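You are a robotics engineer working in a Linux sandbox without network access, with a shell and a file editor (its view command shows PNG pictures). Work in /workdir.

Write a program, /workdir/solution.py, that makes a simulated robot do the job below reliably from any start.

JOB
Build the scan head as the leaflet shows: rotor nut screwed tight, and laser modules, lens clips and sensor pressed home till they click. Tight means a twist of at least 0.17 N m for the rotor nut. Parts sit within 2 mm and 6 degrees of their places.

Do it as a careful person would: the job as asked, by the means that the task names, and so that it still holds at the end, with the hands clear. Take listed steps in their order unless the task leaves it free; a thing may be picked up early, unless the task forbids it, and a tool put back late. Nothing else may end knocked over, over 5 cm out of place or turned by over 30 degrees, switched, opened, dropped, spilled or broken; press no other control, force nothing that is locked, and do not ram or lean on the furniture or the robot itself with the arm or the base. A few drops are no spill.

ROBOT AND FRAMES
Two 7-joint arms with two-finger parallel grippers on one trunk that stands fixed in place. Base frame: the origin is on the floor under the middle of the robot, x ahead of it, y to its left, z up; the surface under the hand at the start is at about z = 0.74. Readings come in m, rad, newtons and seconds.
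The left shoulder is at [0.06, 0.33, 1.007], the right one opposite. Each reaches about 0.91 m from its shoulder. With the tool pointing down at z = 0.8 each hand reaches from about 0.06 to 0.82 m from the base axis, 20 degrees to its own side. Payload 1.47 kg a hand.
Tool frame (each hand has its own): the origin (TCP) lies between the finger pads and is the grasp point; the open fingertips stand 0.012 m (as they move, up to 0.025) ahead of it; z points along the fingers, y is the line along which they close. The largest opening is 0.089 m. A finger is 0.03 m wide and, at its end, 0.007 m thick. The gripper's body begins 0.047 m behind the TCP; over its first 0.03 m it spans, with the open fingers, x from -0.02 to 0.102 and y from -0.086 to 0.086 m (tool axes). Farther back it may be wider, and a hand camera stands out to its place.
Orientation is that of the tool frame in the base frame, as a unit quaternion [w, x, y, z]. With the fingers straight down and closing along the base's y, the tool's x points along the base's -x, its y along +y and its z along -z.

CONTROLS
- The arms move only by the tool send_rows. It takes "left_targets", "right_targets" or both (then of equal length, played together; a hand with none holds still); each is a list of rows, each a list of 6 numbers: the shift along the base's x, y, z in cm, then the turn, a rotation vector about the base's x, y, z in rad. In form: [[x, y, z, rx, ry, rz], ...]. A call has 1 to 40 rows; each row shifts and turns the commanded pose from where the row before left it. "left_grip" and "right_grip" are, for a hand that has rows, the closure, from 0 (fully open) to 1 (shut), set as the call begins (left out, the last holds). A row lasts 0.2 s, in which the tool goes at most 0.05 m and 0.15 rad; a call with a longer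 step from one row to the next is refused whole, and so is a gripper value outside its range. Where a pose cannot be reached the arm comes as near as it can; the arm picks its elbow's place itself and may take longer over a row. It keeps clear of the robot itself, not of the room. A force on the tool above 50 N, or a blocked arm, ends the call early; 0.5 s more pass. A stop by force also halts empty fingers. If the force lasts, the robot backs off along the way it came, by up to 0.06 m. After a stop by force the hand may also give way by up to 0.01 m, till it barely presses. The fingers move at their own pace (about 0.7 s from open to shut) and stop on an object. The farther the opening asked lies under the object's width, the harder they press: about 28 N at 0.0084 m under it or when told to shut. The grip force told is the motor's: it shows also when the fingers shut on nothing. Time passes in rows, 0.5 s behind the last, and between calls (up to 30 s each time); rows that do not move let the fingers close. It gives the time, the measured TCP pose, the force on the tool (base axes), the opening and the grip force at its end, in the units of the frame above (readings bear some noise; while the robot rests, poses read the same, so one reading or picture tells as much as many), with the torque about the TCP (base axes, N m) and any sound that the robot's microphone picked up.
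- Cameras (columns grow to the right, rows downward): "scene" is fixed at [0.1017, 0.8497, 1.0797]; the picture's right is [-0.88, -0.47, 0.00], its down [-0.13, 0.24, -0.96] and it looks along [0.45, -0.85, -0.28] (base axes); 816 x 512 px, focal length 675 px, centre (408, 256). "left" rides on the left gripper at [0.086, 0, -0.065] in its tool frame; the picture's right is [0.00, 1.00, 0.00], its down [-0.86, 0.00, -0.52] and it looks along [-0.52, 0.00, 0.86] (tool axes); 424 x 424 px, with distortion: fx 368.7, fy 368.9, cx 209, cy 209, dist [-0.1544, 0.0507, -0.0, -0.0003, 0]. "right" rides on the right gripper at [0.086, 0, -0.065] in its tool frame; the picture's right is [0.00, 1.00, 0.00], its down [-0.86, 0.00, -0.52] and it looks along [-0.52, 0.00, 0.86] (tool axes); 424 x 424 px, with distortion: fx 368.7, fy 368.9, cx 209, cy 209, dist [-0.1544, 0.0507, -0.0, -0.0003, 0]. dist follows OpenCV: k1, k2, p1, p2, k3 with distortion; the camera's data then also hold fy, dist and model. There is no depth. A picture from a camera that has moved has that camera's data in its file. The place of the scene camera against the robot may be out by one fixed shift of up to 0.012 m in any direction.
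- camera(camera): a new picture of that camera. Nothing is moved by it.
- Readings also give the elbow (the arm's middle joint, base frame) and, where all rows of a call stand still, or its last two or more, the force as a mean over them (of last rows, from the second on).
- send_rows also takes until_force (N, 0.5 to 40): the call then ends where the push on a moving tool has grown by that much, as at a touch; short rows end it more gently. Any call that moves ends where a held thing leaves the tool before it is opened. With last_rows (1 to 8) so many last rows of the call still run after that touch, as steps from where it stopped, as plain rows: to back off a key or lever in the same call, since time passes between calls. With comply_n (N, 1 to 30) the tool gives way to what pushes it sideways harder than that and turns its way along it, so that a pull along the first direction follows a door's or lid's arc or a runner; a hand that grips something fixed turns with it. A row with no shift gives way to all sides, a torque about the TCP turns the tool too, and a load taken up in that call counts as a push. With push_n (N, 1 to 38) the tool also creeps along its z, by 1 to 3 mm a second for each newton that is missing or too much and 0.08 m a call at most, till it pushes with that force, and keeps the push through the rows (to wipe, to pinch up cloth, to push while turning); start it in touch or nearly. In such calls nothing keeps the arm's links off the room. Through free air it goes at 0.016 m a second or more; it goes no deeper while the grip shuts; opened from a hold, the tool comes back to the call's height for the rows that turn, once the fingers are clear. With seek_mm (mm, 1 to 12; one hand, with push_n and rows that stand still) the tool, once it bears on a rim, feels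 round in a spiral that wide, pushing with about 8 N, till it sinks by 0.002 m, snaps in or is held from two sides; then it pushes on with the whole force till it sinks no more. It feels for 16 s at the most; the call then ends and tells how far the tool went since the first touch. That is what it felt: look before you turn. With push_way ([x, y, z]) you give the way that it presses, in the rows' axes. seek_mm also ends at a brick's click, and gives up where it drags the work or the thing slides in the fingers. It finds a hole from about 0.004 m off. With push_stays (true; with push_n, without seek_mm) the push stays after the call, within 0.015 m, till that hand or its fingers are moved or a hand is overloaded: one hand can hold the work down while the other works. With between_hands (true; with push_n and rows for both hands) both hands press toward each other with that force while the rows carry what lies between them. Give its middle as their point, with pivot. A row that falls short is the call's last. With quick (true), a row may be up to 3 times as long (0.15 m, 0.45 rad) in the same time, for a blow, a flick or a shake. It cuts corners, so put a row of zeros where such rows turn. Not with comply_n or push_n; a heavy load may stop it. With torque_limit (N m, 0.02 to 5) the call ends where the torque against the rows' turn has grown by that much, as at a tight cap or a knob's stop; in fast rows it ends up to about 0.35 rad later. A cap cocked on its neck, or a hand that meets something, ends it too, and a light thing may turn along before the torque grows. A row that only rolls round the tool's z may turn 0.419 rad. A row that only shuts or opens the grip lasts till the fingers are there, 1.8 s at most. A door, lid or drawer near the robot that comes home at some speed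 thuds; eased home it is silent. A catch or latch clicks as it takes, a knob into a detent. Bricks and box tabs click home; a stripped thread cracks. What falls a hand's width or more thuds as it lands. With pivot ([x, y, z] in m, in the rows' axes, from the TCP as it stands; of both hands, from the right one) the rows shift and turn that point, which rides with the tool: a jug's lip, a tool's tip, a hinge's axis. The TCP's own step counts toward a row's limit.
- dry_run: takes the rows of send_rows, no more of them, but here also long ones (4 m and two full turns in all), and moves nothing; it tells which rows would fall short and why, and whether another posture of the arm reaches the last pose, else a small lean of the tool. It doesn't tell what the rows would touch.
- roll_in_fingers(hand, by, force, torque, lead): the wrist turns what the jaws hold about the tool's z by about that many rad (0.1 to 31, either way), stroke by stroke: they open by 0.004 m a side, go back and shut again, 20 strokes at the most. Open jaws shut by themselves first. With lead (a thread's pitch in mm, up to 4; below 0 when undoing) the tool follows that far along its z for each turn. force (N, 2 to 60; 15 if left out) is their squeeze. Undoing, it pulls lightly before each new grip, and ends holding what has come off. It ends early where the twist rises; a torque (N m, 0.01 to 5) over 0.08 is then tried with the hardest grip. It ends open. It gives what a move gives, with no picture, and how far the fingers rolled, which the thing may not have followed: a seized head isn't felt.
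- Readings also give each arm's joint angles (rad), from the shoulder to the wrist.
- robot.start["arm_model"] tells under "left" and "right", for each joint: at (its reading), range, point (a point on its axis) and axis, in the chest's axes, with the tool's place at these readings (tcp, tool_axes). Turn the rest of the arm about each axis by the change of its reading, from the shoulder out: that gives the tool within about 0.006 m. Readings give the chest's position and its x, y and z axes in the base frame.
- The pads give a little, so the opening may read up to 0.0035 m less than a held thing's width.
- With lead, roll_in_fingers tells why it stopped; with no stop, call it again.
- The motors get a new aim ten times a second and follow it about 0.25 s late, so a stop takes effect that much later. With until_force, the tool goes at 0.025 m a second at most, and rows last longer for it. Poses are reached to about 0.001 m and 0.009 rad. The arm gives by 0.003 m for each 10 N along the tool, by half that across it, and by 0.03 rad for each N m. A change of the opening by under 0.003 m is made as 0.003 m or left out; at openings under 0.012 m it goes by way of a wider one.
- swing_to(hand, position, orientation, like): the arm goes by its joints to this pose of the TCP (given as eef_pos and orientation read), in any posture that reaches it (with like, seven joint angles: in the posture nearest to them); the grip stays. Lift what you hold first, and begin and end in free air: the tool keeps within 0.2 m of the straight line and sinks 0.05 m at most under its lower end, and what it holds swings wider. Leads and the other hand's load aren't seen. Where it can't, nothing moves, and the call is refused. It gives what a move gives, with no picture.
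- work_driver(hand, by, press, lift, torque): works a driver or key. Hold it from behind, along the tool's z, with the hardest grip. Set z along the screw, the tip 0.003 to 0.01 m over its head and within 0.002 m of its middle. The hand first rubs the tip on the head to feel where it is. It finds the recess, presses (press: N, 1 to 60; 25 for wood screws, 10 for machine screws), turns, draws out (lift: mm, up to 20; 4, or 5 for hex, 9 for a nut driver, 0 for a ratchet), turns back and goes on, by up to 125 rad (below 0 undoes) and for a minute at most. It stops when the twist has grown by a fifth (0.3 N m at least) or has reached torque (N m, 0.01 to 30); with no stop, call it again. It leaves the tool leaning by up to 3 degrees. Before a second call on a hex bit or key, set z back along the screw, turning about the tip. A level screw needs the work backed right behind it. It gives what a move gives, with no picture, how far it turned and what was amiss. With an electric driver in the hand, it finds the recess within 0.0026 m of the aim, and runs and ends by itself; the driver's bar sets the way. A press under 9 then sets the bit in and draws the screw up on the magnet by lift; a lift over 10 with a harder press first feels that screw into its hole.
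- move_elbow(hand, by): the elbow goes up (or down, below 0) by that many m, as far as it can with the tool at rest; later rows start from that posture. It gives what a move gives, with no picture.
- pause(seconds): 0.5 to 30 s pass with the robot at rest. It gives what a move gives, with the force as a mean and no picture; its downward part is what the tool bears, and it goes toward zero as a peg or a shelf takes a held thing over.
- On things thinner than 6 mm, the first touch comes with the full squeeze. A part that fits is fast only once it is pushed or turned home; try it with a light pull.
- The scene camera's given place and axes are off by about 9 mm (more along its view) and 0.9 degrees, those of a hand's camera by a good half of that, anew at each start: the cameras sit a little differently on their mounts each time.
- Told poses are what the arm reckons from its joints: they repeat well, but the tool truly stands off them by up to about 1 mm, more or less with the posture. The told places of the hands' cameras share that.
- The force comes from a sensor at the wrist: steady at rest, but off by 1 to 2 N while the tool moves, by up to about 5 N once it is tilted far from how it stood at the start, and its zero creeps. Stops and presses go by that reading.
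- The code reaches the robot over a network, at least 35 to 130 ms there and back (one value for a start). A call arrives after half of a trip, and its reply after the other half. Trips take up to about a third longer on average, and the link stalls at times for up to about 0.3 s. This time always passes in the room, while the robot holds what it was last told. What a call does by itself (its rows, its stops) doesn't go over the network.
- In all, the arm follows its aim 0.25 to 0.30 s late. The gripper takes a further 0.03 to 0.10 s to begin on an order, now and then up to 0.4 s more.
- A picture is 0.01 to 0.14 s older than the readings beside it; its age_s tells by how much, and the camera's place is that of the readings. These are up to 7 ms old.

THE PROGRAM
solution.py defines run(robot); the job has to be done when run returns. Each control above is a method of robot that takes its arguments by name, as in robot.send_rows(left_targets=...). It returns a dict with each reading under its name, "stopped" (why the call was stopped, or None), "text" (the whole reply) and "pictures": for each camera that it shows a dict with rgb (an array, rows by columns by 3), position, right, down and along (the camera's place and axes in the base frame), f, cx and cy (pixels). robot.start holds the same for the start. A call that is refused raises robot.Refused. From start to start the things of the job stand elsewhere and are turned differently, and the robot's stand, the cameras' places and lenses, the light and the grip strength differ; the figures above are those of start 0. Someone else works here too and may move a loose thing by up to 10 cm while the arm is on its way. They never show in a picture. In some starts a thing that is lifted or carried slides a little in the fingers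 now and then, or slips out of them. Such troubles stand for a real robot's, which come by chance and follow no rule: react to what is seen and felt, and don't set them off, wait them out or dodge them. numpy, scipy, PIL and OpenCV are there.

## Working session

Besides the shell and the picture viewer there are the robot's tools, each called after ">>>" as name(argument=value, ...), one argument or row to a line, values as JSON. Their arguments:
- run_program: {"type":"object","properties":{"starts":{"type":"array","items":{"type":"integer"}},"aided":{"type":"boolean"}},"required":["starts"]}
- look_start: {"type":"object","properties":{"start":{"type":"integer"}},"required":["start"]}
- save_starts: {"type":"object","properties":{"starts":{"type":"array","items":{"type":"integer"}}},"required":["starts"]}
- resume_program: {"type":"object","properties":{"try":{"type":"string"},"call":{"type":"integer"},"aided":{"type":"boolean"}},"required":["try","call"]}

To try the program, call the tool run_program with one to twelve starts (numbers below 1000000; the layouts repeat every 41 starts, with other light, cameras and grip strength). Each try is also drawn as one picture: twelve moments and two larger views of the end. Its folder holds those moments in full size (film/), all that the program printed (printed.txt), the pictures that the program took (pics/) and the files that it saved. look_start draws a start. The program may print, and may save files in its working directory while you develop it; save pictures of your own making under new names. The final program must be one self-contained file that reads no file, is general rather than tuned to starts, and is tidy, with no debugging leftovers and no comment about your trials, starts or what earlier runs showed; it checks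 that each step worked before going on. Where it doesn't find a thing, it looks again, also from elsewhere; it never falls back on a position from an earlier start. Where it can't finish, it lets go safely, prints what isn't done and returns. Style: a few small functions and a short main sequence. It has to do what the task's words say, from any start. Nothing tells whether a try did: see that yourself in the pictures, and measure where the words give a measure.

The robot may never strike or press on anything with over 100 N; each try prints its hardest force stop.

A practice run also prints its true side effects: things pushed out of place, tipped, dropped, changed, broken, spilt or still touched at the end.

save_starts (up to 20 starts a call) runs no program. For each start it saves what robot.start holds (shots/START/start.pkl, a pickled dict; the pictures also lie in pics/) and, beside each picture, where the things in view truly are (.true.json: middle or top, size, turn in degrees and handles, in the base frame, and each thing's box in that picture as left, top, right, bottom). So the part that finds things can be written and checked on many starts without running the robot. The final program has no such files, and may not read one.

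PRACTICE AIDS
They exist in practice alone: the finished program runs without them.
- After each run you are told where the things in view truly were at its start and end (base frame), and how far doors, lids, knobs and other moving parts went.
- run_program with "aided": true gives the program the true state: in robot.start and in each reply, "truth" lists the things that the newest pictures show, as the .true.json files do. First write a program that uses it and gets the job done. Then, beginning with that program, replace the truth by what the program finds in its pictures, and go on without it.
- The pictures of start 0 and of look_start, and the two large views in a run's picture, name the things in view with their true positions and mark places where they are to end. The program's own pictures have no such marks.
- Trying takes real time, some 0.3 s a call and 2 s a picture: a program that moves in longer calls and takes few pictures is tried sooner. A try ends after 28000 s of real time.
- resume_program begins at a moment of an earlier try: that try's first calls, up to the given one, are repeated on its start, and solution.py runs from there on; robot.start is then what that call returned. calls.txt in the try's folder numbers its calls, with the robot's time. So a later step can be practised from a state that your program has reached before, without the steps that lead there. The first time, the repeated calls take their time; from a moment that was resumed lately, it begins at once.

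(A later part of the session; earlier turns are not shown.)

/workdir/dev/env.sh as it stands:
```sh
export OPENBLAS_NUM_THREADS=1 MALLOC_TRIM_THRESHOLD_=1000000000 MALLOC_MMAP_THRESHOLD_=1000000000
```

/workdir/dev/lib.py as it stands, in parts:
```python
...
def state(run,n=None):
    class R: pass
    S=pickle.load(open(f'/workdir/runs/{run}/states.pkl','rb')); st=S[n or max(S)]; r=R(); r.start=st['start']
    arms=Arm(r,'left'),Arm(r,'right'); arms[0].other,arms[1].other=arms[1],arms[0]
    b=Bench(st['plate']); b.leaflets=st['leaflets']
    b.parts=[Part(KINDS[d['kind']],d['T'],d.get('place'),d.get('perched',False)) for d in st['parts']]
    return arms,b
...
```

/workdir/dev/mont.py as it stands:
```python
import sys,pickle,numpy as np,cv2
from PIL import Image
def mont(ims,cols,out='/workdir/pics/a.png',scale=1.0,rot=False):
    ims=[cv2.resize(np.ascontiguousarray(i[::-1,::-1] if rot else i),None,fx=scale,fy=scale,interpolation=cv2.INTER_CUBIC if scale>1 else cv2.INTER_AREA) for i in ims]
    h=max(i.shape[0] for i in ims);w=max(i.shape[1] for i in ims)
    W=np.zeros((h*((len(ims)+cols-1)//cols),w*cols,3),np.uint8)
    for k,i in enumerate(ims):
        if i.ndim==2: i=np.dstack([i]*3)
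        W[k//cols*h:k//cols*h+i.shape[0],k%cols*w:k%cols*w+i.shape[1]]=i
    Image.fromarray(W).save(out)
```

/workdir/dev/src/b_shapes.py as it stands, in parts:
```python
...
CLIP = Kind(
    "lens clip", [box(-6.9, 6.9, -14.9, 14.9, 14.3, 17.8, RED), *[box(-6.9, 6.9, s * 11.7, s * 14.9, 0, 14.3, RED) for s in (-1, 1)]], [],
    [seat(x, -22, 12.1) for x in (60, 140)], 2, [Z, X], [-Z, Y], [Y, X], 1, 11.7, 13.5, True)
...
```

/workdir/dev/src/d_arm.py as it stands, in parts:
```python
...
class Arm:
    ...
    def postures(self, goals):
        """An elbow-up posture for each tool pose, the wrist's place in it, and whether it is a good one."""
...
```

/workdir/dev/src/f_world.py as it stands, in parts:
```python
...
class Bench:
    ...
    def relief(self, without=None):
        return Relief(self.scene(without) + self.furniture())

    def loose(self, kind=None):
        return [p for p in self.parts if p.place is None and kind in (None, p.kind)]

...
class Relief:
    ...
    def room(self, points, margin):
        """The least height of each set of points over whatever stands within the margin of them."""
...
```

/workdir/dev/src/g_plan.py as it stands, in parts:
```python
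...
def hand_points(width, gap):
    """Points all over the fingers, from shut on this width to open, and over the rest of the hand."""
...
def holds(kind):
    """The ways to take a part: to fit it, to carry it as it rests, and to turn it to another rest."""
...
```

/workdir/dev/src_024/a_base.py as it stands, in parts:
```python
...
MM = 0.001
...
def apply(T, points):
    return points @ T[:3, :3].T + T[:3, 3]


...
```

View /workdir/pics/a.png

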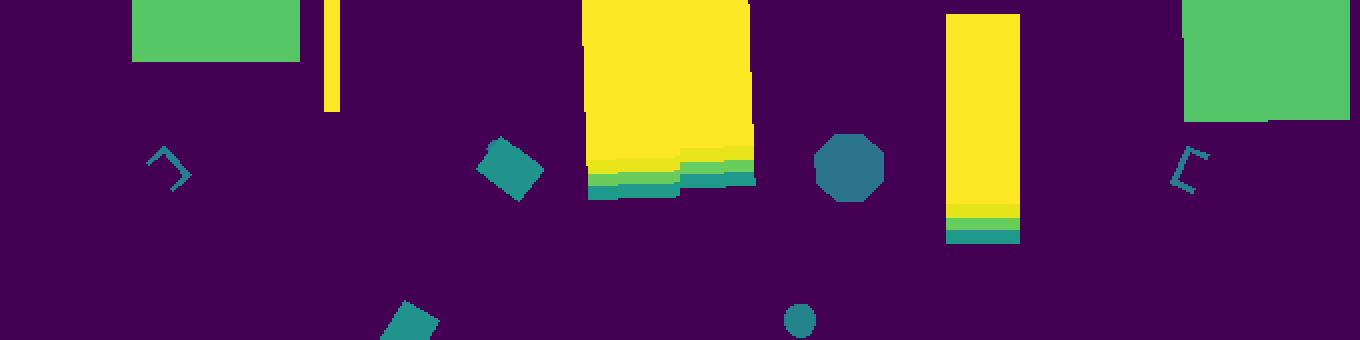

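```bash
cd /workdir/dev; . ./env.sh; cat > t54.py <<'EOF'
from lib import *
arms,b=state('026_start41'); p=b.loose(CLIP)[0]
print(arms[1].limits.T, arms[0].limits.T, arms[1].pivots)
r=b.relief(p)
for hold in holds(CLIP):
    T=p.T@hold.G; f,h=hand_points(hold.width,hold.gap)
    if T[2,2]<-.35 and abs(T[2,1])<.15 and r.room(apply(T,f),1.5*MM)>.3*MM and r.room(apply(T,h),9*MM)>3*MM:
        print(T[:3,2],*[(a.postures(T[None])[0][0],a.postures(T[None])[1][0]) for a in arms])
EOF
python t54.py; cat t16.py
```

```text
[[-3.05 -2.02 -3.05 -0.05 -3.05 -1.66 -3.05]
 [ 3.05  2.06  3.05  3.16  3.05  3.11  3.05]] [[-3.05 -2.02 -3.05 -0.05 -3.05 -1.66 -3.05]
 [ 3.05  2.06  3.05  3.16  3.05  3.11  3.05]] [[ 0.06 -0.33  1.01]
 [ 0.06 -0.33  1.01]
 [ 0.02 -0.36  1.29]
 [ 0.06 -0.33  1.3 ]
 [ 0.33 -0.11  1.32]
 [ 0.33 -0.11  1.32]
 [ 0.39 -0.06  1.23]]
[-0.14  0.15 -0.98] (array([1.24, 1.36, 0.  , 0.4 , 0.08, 1.57, 0.39]), array([ 0.27, -0.28,  1.03])) (array([-0.04, -0.37,  0.  ,  3.06,  0.26,  0.61,  0.57]), array([ 0.22, -0.34,  1.02]))
[-0. -0. -1.] (array([1.27, 0.95, 0.  , 1.19, 0.  , 1.  , 0.43]), array([ 0.24, -0.24,  1.01])) (array([ 0.08, -0.51,  0.  ,  3.2 ,  0.  ,  0.45,  0.92]), array([ 0.18, -0.32,  1.01]))
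[ 0.14 -0.15 -0.98] (array([ 1.29,  0.8 ,  0.  ,  1.51, -0.15,  0.64,  0.57]), array([ 0.21, -0.2 ,  1.  ])) (array([ 0.15, -0.63,  0.  ,  3.28, -0.45,  0.41,  1.4 ]), array([ 0.16, -0.32,  1.01]))
[ 0.28 -0.31 -0.91] (array([ 1.29,  0.72,  0.  ,  1.74, -0.58,  0.34,  0.96]), array([ 0.2 , -0.16,  0.98])) (array([ 0.36, -0.66,  0.  ,  3.3 , -0.91,  0.52,  2.  ]), array([ 0.15, -0.3 ,  1.01]))
[ 0.28 -0.31 -0.91] (array([ 1.29,  0.7 ,  0.  ,  1.77, -0.6 ,  0.33,  0.99]), array([ 0.2 , -0.15,  0.98])) (array([ 0.42, -0.68,  0.  ,  3.3 , -0.87,  0.55,  2.02]), array([ 0.15, -0.29,  1.01]))
[ 0.47 -0.53 -0.71] (array([ 1.29,  0.7 ,  0.  ,  1.77, -1.78,  0.32,  2.12]), array([ 0.2 , -0.15,  0.97])) (array([ 0.87, -0.32,  0.  ,  3.17, -1.17,  0.87,  2.76]), array([ 0.14, -0.23,  1.  ]))
[ 0.47 -0.53 -0.71] (array([ 1.3 ,  0.69,  0.  ,  1.8 , -1.81,  0.33,  2.15]), array([ 0.19, -0.15,  0.97])) (array([ 0.93, -0.31,  0.  ,  3.16, -1.12,  0.88,  2.77]), array([ 0.14, -0.22,  1.  ]))
[ 0.6  -0.68 -0.42] (array([ 1.4 ,  0.72,  0.  ,  1.9 , -2.32,  0.72,  2.73]), array([ 0.14, -0.13,  0.93])) (array([ 1.25,  0.2 ,  0.  ,  2.95, -1.06,  1.13, -3.13]), array([ 0.12, -0.16,  0.94]))
[ 0.6  -0.68 -0.42] (array([ 1.41,  0.72,  0.  ,  1.9 , -2.32,  0.73,  2.73]), array([ 0.14, -0.13,  0.93])) (array([ 1.26,  0.2 ,  0.  ,  2.95, -1.04,  1.13, -3.13]), array([ 0.12, -0.16,  0.94]))
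[ 0.28 -0.31 -0.91] (array([ 1.29,  0.72,  0.  ,  1.74, -0.58,  0.34, -2.18]), array([ 0.2 , -0.16,  0.98])) (array([ 0.36, -0.66,  0.  ,  3.3 , -0.91,  0.52, -1.14]), array([ 0.15, -0.3 ,  1.01]))
[ 0.28 -0.31 -0.91] (array([ 1.29,  0.7 ,  0.  ,  1.77, -0.6 ,  0.33, -2.15]), array([ 0.2 , -0.15,  0.98])) (array([ 0.42, -0.68,  0.  ,  3.3 , -0.87,  0.55, -1.12]), array([ 0.15, -0.29,  1.01]))
[ 0.14 -0.15 -0.98] (array([ 1.29,  0.8 ,  0.  ,  1.51, -0.15,  0.64, -2.57]), array([ 0.21, -0.2 ,  1.  ])) (array([ 0.15, -0.63,  0.  ,  3.28, -0.45,  0.41, -1.74]), array([ 0.16, -0.32,  1.01]))
[-0. -0. -1.] (array([ 1.27,  0.95,  0.  ,  1.19,  0.  ,  1.  , -2.71]), array([ 0.24, -0.24,  1.01])) (array([ 0.08, -0.51,  0.  ,  3.2 ,  0.  ,  0.45, -2.22]), array([ 0.18, -0.32,  1.01]))
[-0.14  0.15 -0.98] (array([ 1.24,  1.36,  0.  ,  0.41,  0.08,  1.57, -2.75]), array([ 0.27, -0.28,  1.03])) (array([-0.04, -0.37,  0.  ,  3.06,  0.26,  0.61, -2.57]), array([ 0.22, -0.34,  1.02]))
from lib import *
class R: pass
tot=0
for run in sys.argv[1:]:
    S=pickle.load(open(f'/workdir/runs/{run}/states.pkl','rb')); st=S[min(S)]; r=R(); r.start=st['start']
    arms=Arm(r,'left'),Arm(r,'right'); b=Bench(st['plate']); b.leaflets=st['leaflets']; b.parts=[Part(KINDS[d['kind']],d['T']) for d in st['parts']]
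    out=[]; t=time.time()
    for k in KINDS:
        for _ in k.seats:
            L=sorted(b.loose(k), key=lambda p: norm(p.middle - b.plate[:3, 3]) - p.T[2, 2])
            if not L: out.append('none'); continue
            p=L[0]; seq=''
            for i in range(7):
                s=next_step(arms,b,p)
                if not s: seq+='X'; break
                p.T=s.goal; u=s.goal[2,:3]; seq+='xyz'[abs(u).argmax()] if u.sum()>0 else 'XYZ'[abs(u).argmax()]
                if s.place is not None: p.place=s.place; break
            if len(seq)>1: out.append(k.name[:4]+':'+seq)
    print(run,out,round(time.time()-t),flush=True)
```

```bash
cd /workdir/dev; . ./env.sh; wc src/*.py; cat src/a_base.py src/d_arm.py
```

```text
   85   290  2109 src/a_base.py
  224  1794 11797 src/b_shapes.py
  185  1244  9941 src/c_sight.py
  100   568  5130 src/d_arm.py
  158  1098  8351 src/e_find.py
  110   635  5135 src/f_world.py
  177  1383  9591 src/g_plan.py
  229  1410 11049 src/h_travel.py
  138   730  5635 src/i_acts.py
   84   406  3367 src/z_main.py
 1490  9558 72105 total
"""Builds the scan head: mirrors, collimators, lasers, rotor, long lens, clips and sensor.

Every part is found by fitting its shape to the hand cameras' pictures, stood upright if it
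lies, lined up with its place by sight, and put in by feel. Poses are 4 x 4 matrices in the
base frame, in m; shapes are drawn in mm.
"""
from contextlib import suppress
from dataclasses import dataclass
from functools import cache
from itertools import combinations, product

import cv2
import numpy as np
from numpy.linalg import inv, norm
from scipy.optimize import least_squares
from scipy.spatial.distance import cdist
from scipy.spatial.transform import Rotation

MM = 0.001
X, Y, Z = np.eye(3)


class Trouble(Exception):
    """A step did not work out."""


class Lost(Exception):
    """The job can't be finished."""


class NoWay(Trouble):
    """The arm can't get there."""


# ---------------------------------------------------------------- geometry

def rot(vector):
    return Rotation.from_rotvec(vector).as_matrix()


def rotvec(matrix):
    return Rotation.from_matrix(matrix).as_rotvec()


def pose(position=(0, 0, 0), rotation=np.eye(3)):
    T = np.eye(4)
    T[:3, :3], T[:3, 3] = rotation, position
    return T


def spin(degrees):
    return pose(rotation=rot(Z * np.radians(degrees)))


def raised(T, height):
    return pose(Z * height) @ T


def apply(T, points):
    return points @ T[:3, :3].T + T[:3, 3]


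def unit(v):
    return v / np.maximum(norm(v, axis=-1, keepdims=True), 1e-12)


def nudged(T, twist):
    """T shifted and turned about its own origin, both in the outer frame's axes."""
    return pose(T[:3, 3] + twist[:3], rot(twist[3:]) @ T[:3, :3])


def offset(A, B):
    """The twist that nudges B into A."""
    return np.r_[A[:3, 3] - B[:3, 3], rotvec(A[:3, :3] @ B[:3, :3].T)]


def align(a, b):
    """The least turn that takes the direction a to b."""
    axis = np.cross(a, b)
    return rot((unit(axis) if norm(axis) > 1e-9 else X) * np.arctan2(norm(axis), a @ b))


DOWN = np.diag([-1.0, 1.0, -1.0])
MOUNT = pose([0.086, 0, -0.065], rot(-Y * 0.5446) @ rot(Z * np.pi / 2))



# ---------------------------------------------------------------- arms

OPEN = 0.0888


class Arm:
    """One arm: its readings, its kinematics and its plain moves."""

    def __init__(self, robot, side):
        self.robot, self.side, self.reply = robot, side, robot.start
        model = robot.start["arm_model"][side]
        chest = pose(robot.start["chest position"], np.array(robot.start["chest axes"]).T)
        self.zero, self.limits = np.array(model["at"]), np.array(model["range"])
        self.pivots, self.axes = apply(chest, np.array(model["point"])), np.array(model["axis"]) @ chest[:3, :3].T
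        self.end = chest @ pose(model["tcp"], np.array(model["tool_axes"]).T)
        self.shoulder, self.aim, self.correction = self.pivots[0], self.tool, np.eye(4)
        self.other, self.load, self.parked, self.barred, self.heard = None, None, False, [], ""

    def reading(self, name):
        return np.array(self.reply[f"{self.side}_{name}"])

    @property
    def tool(self):
        turn = Rotation.from_quat(np.roll(self.reading("orientation"), -1))
        return pose(self.reading("eef_pos"), turn.as_matrix())

    @property
    def width(self):
        return float(self.reading("width"))

    def chain(self, joints):
        """For rows of joint angles: the tool's poses, and the joints' places and axes."""
        turns = rot((self.axes * (joints - self.zero)[..., None]).reshape(-1, 3)).reshape(-1, 7, 3, 3)
        T, pivots, axes = np.tile(np.eye(4), (len(joints), 1, 1)), [], []
        for i, (pivot, axis) in enumerate(zip(self.pivots, self.axes)):
            pivots.append(T[:, :3, :3] @ pivot + T[:, :3, 3])
            axes.append(T[:, :3, :3] @ axis)
            T[:, :3, :3] = T[:, :3, :3] @ turns[:, i]
            T[:, :3, 3] = pivots[-1] - T[:, :3, :3] @ pivot
        return T @ self.end, np.stack(pivots, 1), np.stack(axes, 1)

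    def postures(self, goals):
        """An elbow-up posture for each tool pose, the wrist's place in it, and whether it is a good one."""
        out = goals[:, :3, 3] - 0.2 * goals[:, :3, 2] - self.shoulder
        joints = np.tile([0, 0.3, 0, 1.6, 0, 1.2, 0], (len(goals), 1))
        joints[:, 0] = np.arctan2(out[:, 1], out[:, 0]) * self.axes[0, 2]
        roll = self.chain(joints)[0].transpose(0, 2, 1)[:, :3, :3] @ goals[:, :3, :3]
        joints[:, 6] = -np.arctan2(roll[:, 1, 0] - roll[:, 0, 1], roll[:, 0, 0] + roll[:, 1, 1])
        for _ in range(10):
            tools, pivots, axes = self.chain(joints)
            turn = rotvec(goals[:, :3, :3] @ tools[:, :3, :3].transpose(0, 2, 1))
            error = np.c_[goals[:, :3, 3] - tools[:, :3, 3], 0.2 * turn]
            effect = np.concatenate([np.cross(axes, tools[:, None, :3, 3] - pivots), 0.2 * axes], 2)
            effect[:, 2] = 0  # the upper arm doesn't roll
            step = (effect @ np.linalg.solve(effect.transpose(0, 2, 1) @ effect + 1e-4 * np.eye(6), error[..., None]))[..., 0]
            joints += step / np.maximum(1, abs(step).max(1, keepdims=True) / 0.7)
        joints[:, 6] = (joints[:, 6] + np.pi) % (2 * np.pi) - np.pi
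        wrist = pivots[:, 5]
        good = (norm(error, axis=1) < MM) & (norm(wrist - self.shoulder, axis=1) < 0.64) & (wrist[:, 0] > 0.14)
        good &= np.minimum(joints - self.limits[:, 0], self.limits[:, 1] - joints).min(1) > 0.14
        for barred in self.barred:
            good &= abs(joints - barred).max(1) > 0.2
        return joints, wrist, good & (joints[:, 5] > 0.25) & (joints[:, 0] < 1.25)

    def call(self, control, **arguments):
        """Uses a control of the robot. Returns why it was stopped, if it was."""
        try:
            self.reply = getattr(self.robot, control)(**arguments)
        except self.robot.Refused as refusal:
            raise NoWay(refusal)
        self.heard += self.reply.get("heard", "")
        return self.reply["stopped"]

    def move(self, *path, **options):
        """Goes straight from pose to pose."""
        rows, scale = [], np.repeat([100, 1], 3)
        for T in path:
            way = offset(T, self.aim)
            for left in range(int(max(norm(way[:3]) / 0.04, norm(way[3:]) / 0.1)) + 1, 0, -1):
                row = offset(T, self.aim) * scale / left
                rows.append(np.r_[row[:3].round(2), row[3:].round(3)])
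                self.aim = nudged(self.aim, rows[-1] / scale)
        stopped = self.call("send_rows", **{f"{self.side}_targets": np.array(rows).tolist()}, **options)
        if stopped or "push_n" in options:
            self.aim = self.tool
        return stopped

    def grip(self, width):
        self.move(self.aim, **{f"{self.side}_grip": float(np.clip(1 - width / OPEN, 0, 1))})

    def swing(self, goal, joints):
        stopped = self.call("swing_to", hand=self.side, position=goal[:3, 3].tolist(), like=joints.tolist(),
                            orientation=np.roll(Rotation.from_matrix(goal[:3, :3]).as_quat(), 1).tolist())
        self.aim = self.tool if stopped else goal
        return stopped

    def look(self):
        return View(self.robot.camera(camera=self.side)["pictures"][self.side], self.width, self.correction)
```

```bash
cd /workdir/dev; cat src/f_world.py src/g_plan.py
```

```text
# ---------------------------------------------------------------- what is where

@dataclass(eq=False)
class Part:
    kind: Kind
    T: np.ndarray
    place: int = None      # which of its kind's places it has been put in
    perched: bool = False  # whether it may lie askew, or on something

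    @property
    def middle(self):
        return apply(self.T, self.kind.middle)

    def clashes(self, other):
        return self.kind.holds_point(self.T, other.middle) or other.kind.holds_point(other.T, self.middle)


class Bench:
    """The plate, the leaflet and the parts, as last seen."""

    def __init__(self, plate):
        self.plate, self.parts = plate, []
        self.lost = plate[:3, 3]               # where a part last went missing
        self.upset, self.jolted = False, []    # whether any may have fallen; those in place that it may have hit
        self.leaflets = [plate @ seat(x, 200) for x in (-130, 130)]  # anywhere here, till it has been seen

    def scene(self, without=None):
        return [(BASE_PLATE, self.plate)] + [(p.kind.model, p.T) for p in self.parts if p is not without]

    def furniture(self):
        return [(FURNITURE, self.plate)] + [(LEAFLET, T) for T in self.leaflets]

    def relief(self, without=None):
        return Relief(self.scene(without) + self.furniture())

    def loose(self, kind=None):
        return [p for p in self.parts if p.place is None and kind in (None, p.kind)]

    def surplus(self, kind):
        return sum(p.kind is kind for p in self.parts) - len(kind.seats)

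    def free(self, kind):
        """The numbers of a kind's places that are still empty."""
        return [i for i in range(len(kind.seats)) if not any(p.kind is kind and p.place == i for p in self.parts)]

    def due(self):
        """The kinds of the parts that are still to go in, in their order."""
        return [kind for kind in KINDS for _ in self.free(kind)]

    def near(self, spot, distance):
        return [p for p in self.parts if norm((p.middle - spot)[:2]) < distance]

    def covers(self, spot):
        """Whether a spot is over this bench, rather than past its front edge or with the work beside it."""
        x, y, _ = apply(inv(self.plate), spot)
        return -0.44 < x < 0.5 and y > -0.2

    def admits(self, part, old=None):
        """Whether a part can be where it seems to be."""
        return (self.covers(part.middle) and apply(part.T, part.kind.body)[:, 2].min() > BENCH_Z - 5 * MM
                and not any(part.clashes(other) for other in self.parts if other is not old))

    def notice(self, view, without=None):
        """Brings the loose parts up to date with a picture, and adds those that are new in it."""
        for part in self.loose():
            if part is not without and not part.perched and view.shows(apply(part.T, part.kind.body), view.open).all():
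                found = fit(part.kind.model, part.T, [view], self.scene(part), RESTING, (4, 3, 2))
                if found.expected > 20 and found.share < 0.4:
                    self.identify(view, part.middle, part.kind.colour, part)
        for spot, colour in blots(view, self.scene() + self.furniture()):
            if self.covers(spot) and not self.near(spot, 0.022):
                self.identify(view, spot, colour)

    def identify(self, view, spot, colour, old=None):
        """Notes the part that a picture shows at a spot, in place of the old note."""
        kinds = [kind for kind in KINDS if kind.colour == colour]
        for guess in guesses(view, spot, kinds, self.scene(old), self.upset)[:1]:
            part = Part(guess.kind, guess.T)
            if view.shows(apply(part.T, part.kind.body), view.open).all() and guess.evidence > 1.7 and self.admits(part, old):
                self.parts = [p for p in self.parts if p is not old] + [part]

    def lose(self, part):
        self.parts.remove(part)
        self.lost = part.middle


class Relief:
    """How high things stand over each spot of the bench."""
    CORNER, STEP, SHAPE = np.array([0, -0.9]), 1.5 * MM, (1200, 800)

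    def __init__(self, scene):
        self.maps = {0: np.full(self.SHAPE, BENCH_Z, np.float32)}
        hulls = [apply(T, corners) for model, T in scene for corners in model.hulls]
        for corners in sorted(hulls, key=lambda corners: corners[:, 2].max()):
            cv2.fillConvexPoly(self.maps[0], cv2.convexHull(self.cells(corners)), corners[:, 2].max())

    def cells(self, points):
        return ((points[..., :2] - self.CORNER) / self.STEP + 0.5).astype(np.int32)

    def room(self, points, margin):
        """The least height of each set of points over whatever stands within the margin of them."""
        if margin not in self.maps:
            size = 2 * round(margin / self.STEP) + 1
            shape = cv2.MORPH_ELLIPSE if size < 20 else cv2.MORPH_RECT
            self.maps[margin] = cv2.dilate(self.maps[0], cv2.getStructuringElement(shape, (size, size)))
        u, v = np.moveaxis(self.cells(points), -1, 0)
        under = self.maps[margin][v.clip(0, self.SHAPE[0] - 1), u.clip(0, self.SHAPE[1] - 1)]
        return (points[..., 2] - under).min(-1)


# ---------------------------------------------------------------- choosing holds

@dataclass(eq=False)
class Hold:
    G: np.ndarray  # the tool's pose in the part's frame
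    width: float
    cost: float
    fitting: bool = False
    gap: float = 5 * MM  # between an open finger and the part


@cache
def hand_points(width, gap):
    """Points all over the fingers, from shut on this width to open, and over the rest of the hand."""
    def filled(pieces, spacing):
        points = []
        for rings, _ in pieces:
            low, high = rings.min((0, 1)), rings.max((0, 1))
            grid = np.array(list(product(*map(np.linspace, low, high, ((high - low) / spacing + 2).astype(int)))))
            points.append(grid[((grid == low) | (grid == high)).any(1)])
        return np.vstack(points)

    fingers, rest = hand_pieces(width, gap)
    return filled(fingers, 8 * MM), filled(rest, 22 * MM)


SHIFTS = np.mgrid[-18:19, -24:25].reshape(2, -1).T  # mm of the fingertips from the part's middle: aside, ahead


def hold_grid(kind, y, z):
    """For these tool axes and each of the shifts: the tool's pose, the fingertips' place, and how deep they hold."""
    x, points = np.cross(y, z), kind.outline
    low, high = (points @ y).min(), (points @ y).max()
    tips = kind.middle + y * ((low + high) / 2 - kind.middle @ y) + SHIFTS @ [x, z] * MM
    depths = np.min([np.minimum((tips @ z)[:, None] - MM - face @ z, 15 * MM - abs((tips @ x)[:, None] - face @ x)).max(1)
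                     for face in (points[points @ y < low + 0.6 * MM], points[points @ y > high - 0.6 * MM])], 0)
    tools = np.tile(pose(rotation=np.array([x, y, z]).T), (len(tips), 1, 1))
    tools[:, :3, 3] = tips - z * fingertip(high - low)
    return tools, tips, depths, round(high - low, 4)


def best_hold(kind, y, z, ups, margin, fitting=False):
    """The deepest hold with these tool axes that keeps the fingers so many mm off the bench, for each way up."""
    tools, tips, depths, width = hold_grid(kind, y, z)
    worth = depths - abs(SHIFTS[:, 0]) * 0.2 * MM - SHIFTS[:, 1] * 0.01 * MM
    for up in ups:
        worth[tips @ up - 16 * MM * abs(np.cross(y, z) @ up) < (kind.body @ up).min() + margin * MM] = -1
    best = worth.argmax()
    return Hold(tools[best].copy(), width, 0.6 - 40 * depths[best], fitting) if worth[best] > 2 * MM else None


@cache
def holds(kind):
    """The ways to take a part: to fit it, to carry it as it rests, and to turn it to another rest."""
    found = []
    for number, line in enumerate(kind.grips):
        for y, quarter, degrees in product((line, -line), range(4), (-25, -12, 0, 12, 25, 45)):
            z = rot(y * np.radians(90 * quarter + degrees)) @ (X if abs(y[2]) > 0.5 else -Z)
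            ups = [up for up in kind.rests + kind.falls if up @ z < -0.4 and abs(up @ y) < 0.1]
            if number < kind.fitting and z[2] < -0.999:
                found.append(best_hold(kind, y, z, [Z], kind.bare, True))
            else:
                found += [best_hold(kind, y, z, [up], 2) for up in ups]
            found += [best_hold(kind, y, z, pair, 1.5) for pair in combinations(ups, 2)]
    return list({(hold.G.round(5).tobytes(), hold.fitting): hold for hold in found if hold}.values())


def moved(poses, points):
    return points @ poses[:, :3, :3].transpose(0, 2, 1) + poses[:, None, :3, 3]


def hold_costs(arms, options, poses, relief, slant=0.15):
    """For each pose of a part, each arm and each hold: how awkward it is; infinite if it can't be done."""
    costs, tried = np.full((len(poses), len(arms), len(options)), np.inf), []
    for h, hold in enumerate(options):
        tools, (fingers, hand) = poses @ hold.G, hand_points(hold.width, hold.gap)
        which = np.flatnonzero((tools[:, 2, 2] < -0.35) & (abs(tools[:, 2, 1]) < slant))
        which = which[relief.room(moved(tools[which], fingers), 1.5 * MM) > 0.3 * MM]
        which = which[relief.room(moved(tools[which], hand), 9 * MM) > 3 * MM]
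        tight = relief.room(moved(tools[which], fingers), 4.5 * MM) < 0
        tried += [(p, h, tools[p], hold.cost + 0.7 * t + 0.6 * np.arccos(-tools[p, 2, 2].clip(-1))) for p, t in zip(which, tight)]
    if tried:
        p, h, tools, cost = map(np.array, zip(*tried))
        for a, arm in enumerate(arms):
            joints, wrists, good = arm.postures(tools)
            stretch = norm(wrists - arm.shoulder, axis=1)
            good &= (relief.room(wrists[:, None], 0.06) > 0.06) & (stretch < 0.633) & (abs(joints[:, 6]) < 2.85)
            costs[p[good], a, h[good]] = (cost + 4 * np.maximum(stretch - 0.55, 0))[good]
    return costs


def spare_poses(kind, ups, plate, relief, seed):
    """Poses in which a part could be left on the bench, and the risk of each: it may be near
    other things or the bench's edge, or stand on an edge of its own and tip over."""
    chance = np.random.default_rng(seed)
    spots = chance.uniform((-0.34, -0.155, -0.012), (0.32, 0.2, -0.012), (4000, 1, 3))
    rim = np.insert(np.vstack([disc(kind.radius + 0.008, 12), disc(0.012, 5)]), 2, 0, axis=1)
    spots = spots[relief.room(apply(plate, spots + rim), 9 * MM) > 0][:300]
    poses = np.array([kind.resting(ups[chance.integers(len(ups))], x, y, chance.uniform(0, 360))
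                      for x, y, _ in apply(plate, spots[:, 0])])
    tippy = (moved(poses, kind.body)[..., 2] < BENCH_Z + 0.01 * MM).sum(1) < 3
    return poses, 0.6 * (relief.room(apply(plate, spots), 0.06) < 0) + 12 * np.maximum(-0.07 - spots[:, 0, 1], 0) + 4 * tippy


@dataclass
class Step:
    arm: Arm
    part: Part
    hold: Hold
    goal: np.ndarray  # where the part is to go
    place: int        # which of its places that is; None for a spot on the bench


def next_step(arms, bench, part):
    """The first move of the easiest way to bring a part into a free place; None if there is no way."""
    kind, relief = part.kind, bench.relief(part)
    places = [(i, bench.plate @ kind.seats[i] @ spin(360 * k / kind.folds))
              for i in bench.free(kind) for k in range(kind.folds)]
    numbers, goals = map(list, zip(*places))
    here = hold_costs(arms, holds(kind), part.T[None], relief)[0]
    there = hold_costs(arms, holds(kind), np.array(goals), relief) + [0 if h.fitting else np.inf for h in holds(kind)]
    for seed in range(3):
        if np.isfinite(here + there).any() or np.isinf(here).all():
            break
        spare, risks = spare_poses(kind, [Z] * 3 + kind.rests + kind.falls, bench.plate, relief, seed)
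        costs = hold_costs(arms, holds(kind), spare, relief)
        detour = 1.5 + risks + norm(spare[:, :2, 3] - goals[0][:2, 3], axis=1)
        onward = there.min(0)
        for _ in range(4):
            stop = costs + ((costs + onward).min((1, 2)) + detour)[:, None, None]
            onward = np.minimum(onward, stop.min(0))
        numbers, goals, there = numbers + [None] * len(spare), goals + list(spare), np.vstack([there, stop])
    total = here + there + 3 * norm(np.array(goals)[:, :2, 3] - part.middle[:2], axis=1)[:, None, None]
    g, a, h = np.unravel_index(total.argmin(), total.shape)
    return Step(arms[a], part, holds(kind)[h], goals[g], numbers[g]) if np.isfinite(total.min()) else None


@cache
def odd_holds(kind):
    """Many more holds, shallow and off-centre ones too, for a part that leans or is hemmed in."""
    found = []
    for line, side, degrees in product(kind.grips + [Y] * (kind is LASER), (1, -1), range(0, 360, 15)):
        y, poor = side * line, kind is LASER and line is Y  # its emitter gives a poor hold
        z = rot(y * np.radians(degrees)) @ (X if abs(y[2]) > 0.5 else -Z)
        tools, _, depths, width = hold_grid(kind, y, z)
        for aside, deep in product((-12, -6, 0, 6, 12), (3, 5, 8, 12)):
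            which = np.flatnonzero((SHIFTS[:, 0] == aside) & (depths > deep * MM))
            if len(which):
                found.append(Hold(tools[which[0]].copy(), width, 1.5 - deep / 8 + abs(aside) / 20 + poor, gap=3 * MM))
    return found


def spare_spot(arm, bench, part, hold, seed):
    """A handy pose nearby on the bench to leave a part in with this hold, flat if that can be; None if there is none."""
    kind, up, y, relief = part.kind, part.T[2, :3], hold.G[:3, 1], bench.relief(part)
    flat = sorted((face for face in [*kind.rests, *kind.falls, -X, -Y, -Z] if face @ up > 0.7 and abs(face @ y) < 0.1),
                  key=lambda face: -face @ up)
    for face in flat[:1] + [unit(up - y * (up @ y))]:
        spare, risks = spare_poses(kind, [face], bench.plate, relief, seed)
        costs = hold_costs([arm], [hold], spare, relief)[:, 0, 0] + 2 * risks + 5 * norm(spare[:, :3, 3] - part.middle, axis=1)
        costs += 30 * np.maximum(norm(spare[:, :2, 3] - arm.shoulder[:2], axis=1) - 0.58, 0)
        if np.isfinite(costs.min()):
            return spare[costs.argmin()]


def way_out(arms, bench, part):
    """A move that takes a part to an open spot by whatever hold there is; None if there is none."""
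    options = odd_holds(part.kind)
    costs = hold_costs(arms, options, part.T[None], bench.relief(part), 0.7)[0]
    fingertips = np.array([apply(part.T @ hold.G, hand_points(hold.width, hold.gap)[0])[:, 2].min() for hold in options])
    costs += 3 * (fingertips < apply(part.T, part.kind.body)[:, 2].min() + MM)  # it couldn't be set down so
    for a, h in np.transpose(np.unravel_index(costs.argsort(None)[:12], costs.shape)):
        goal = spare_spot(arms[a], bench, part, options[h], h) if np.isfinite(costs[a, h]) else None
        if goal is not None:
            return Step(arms[a], part, options[h], goal, None)
```

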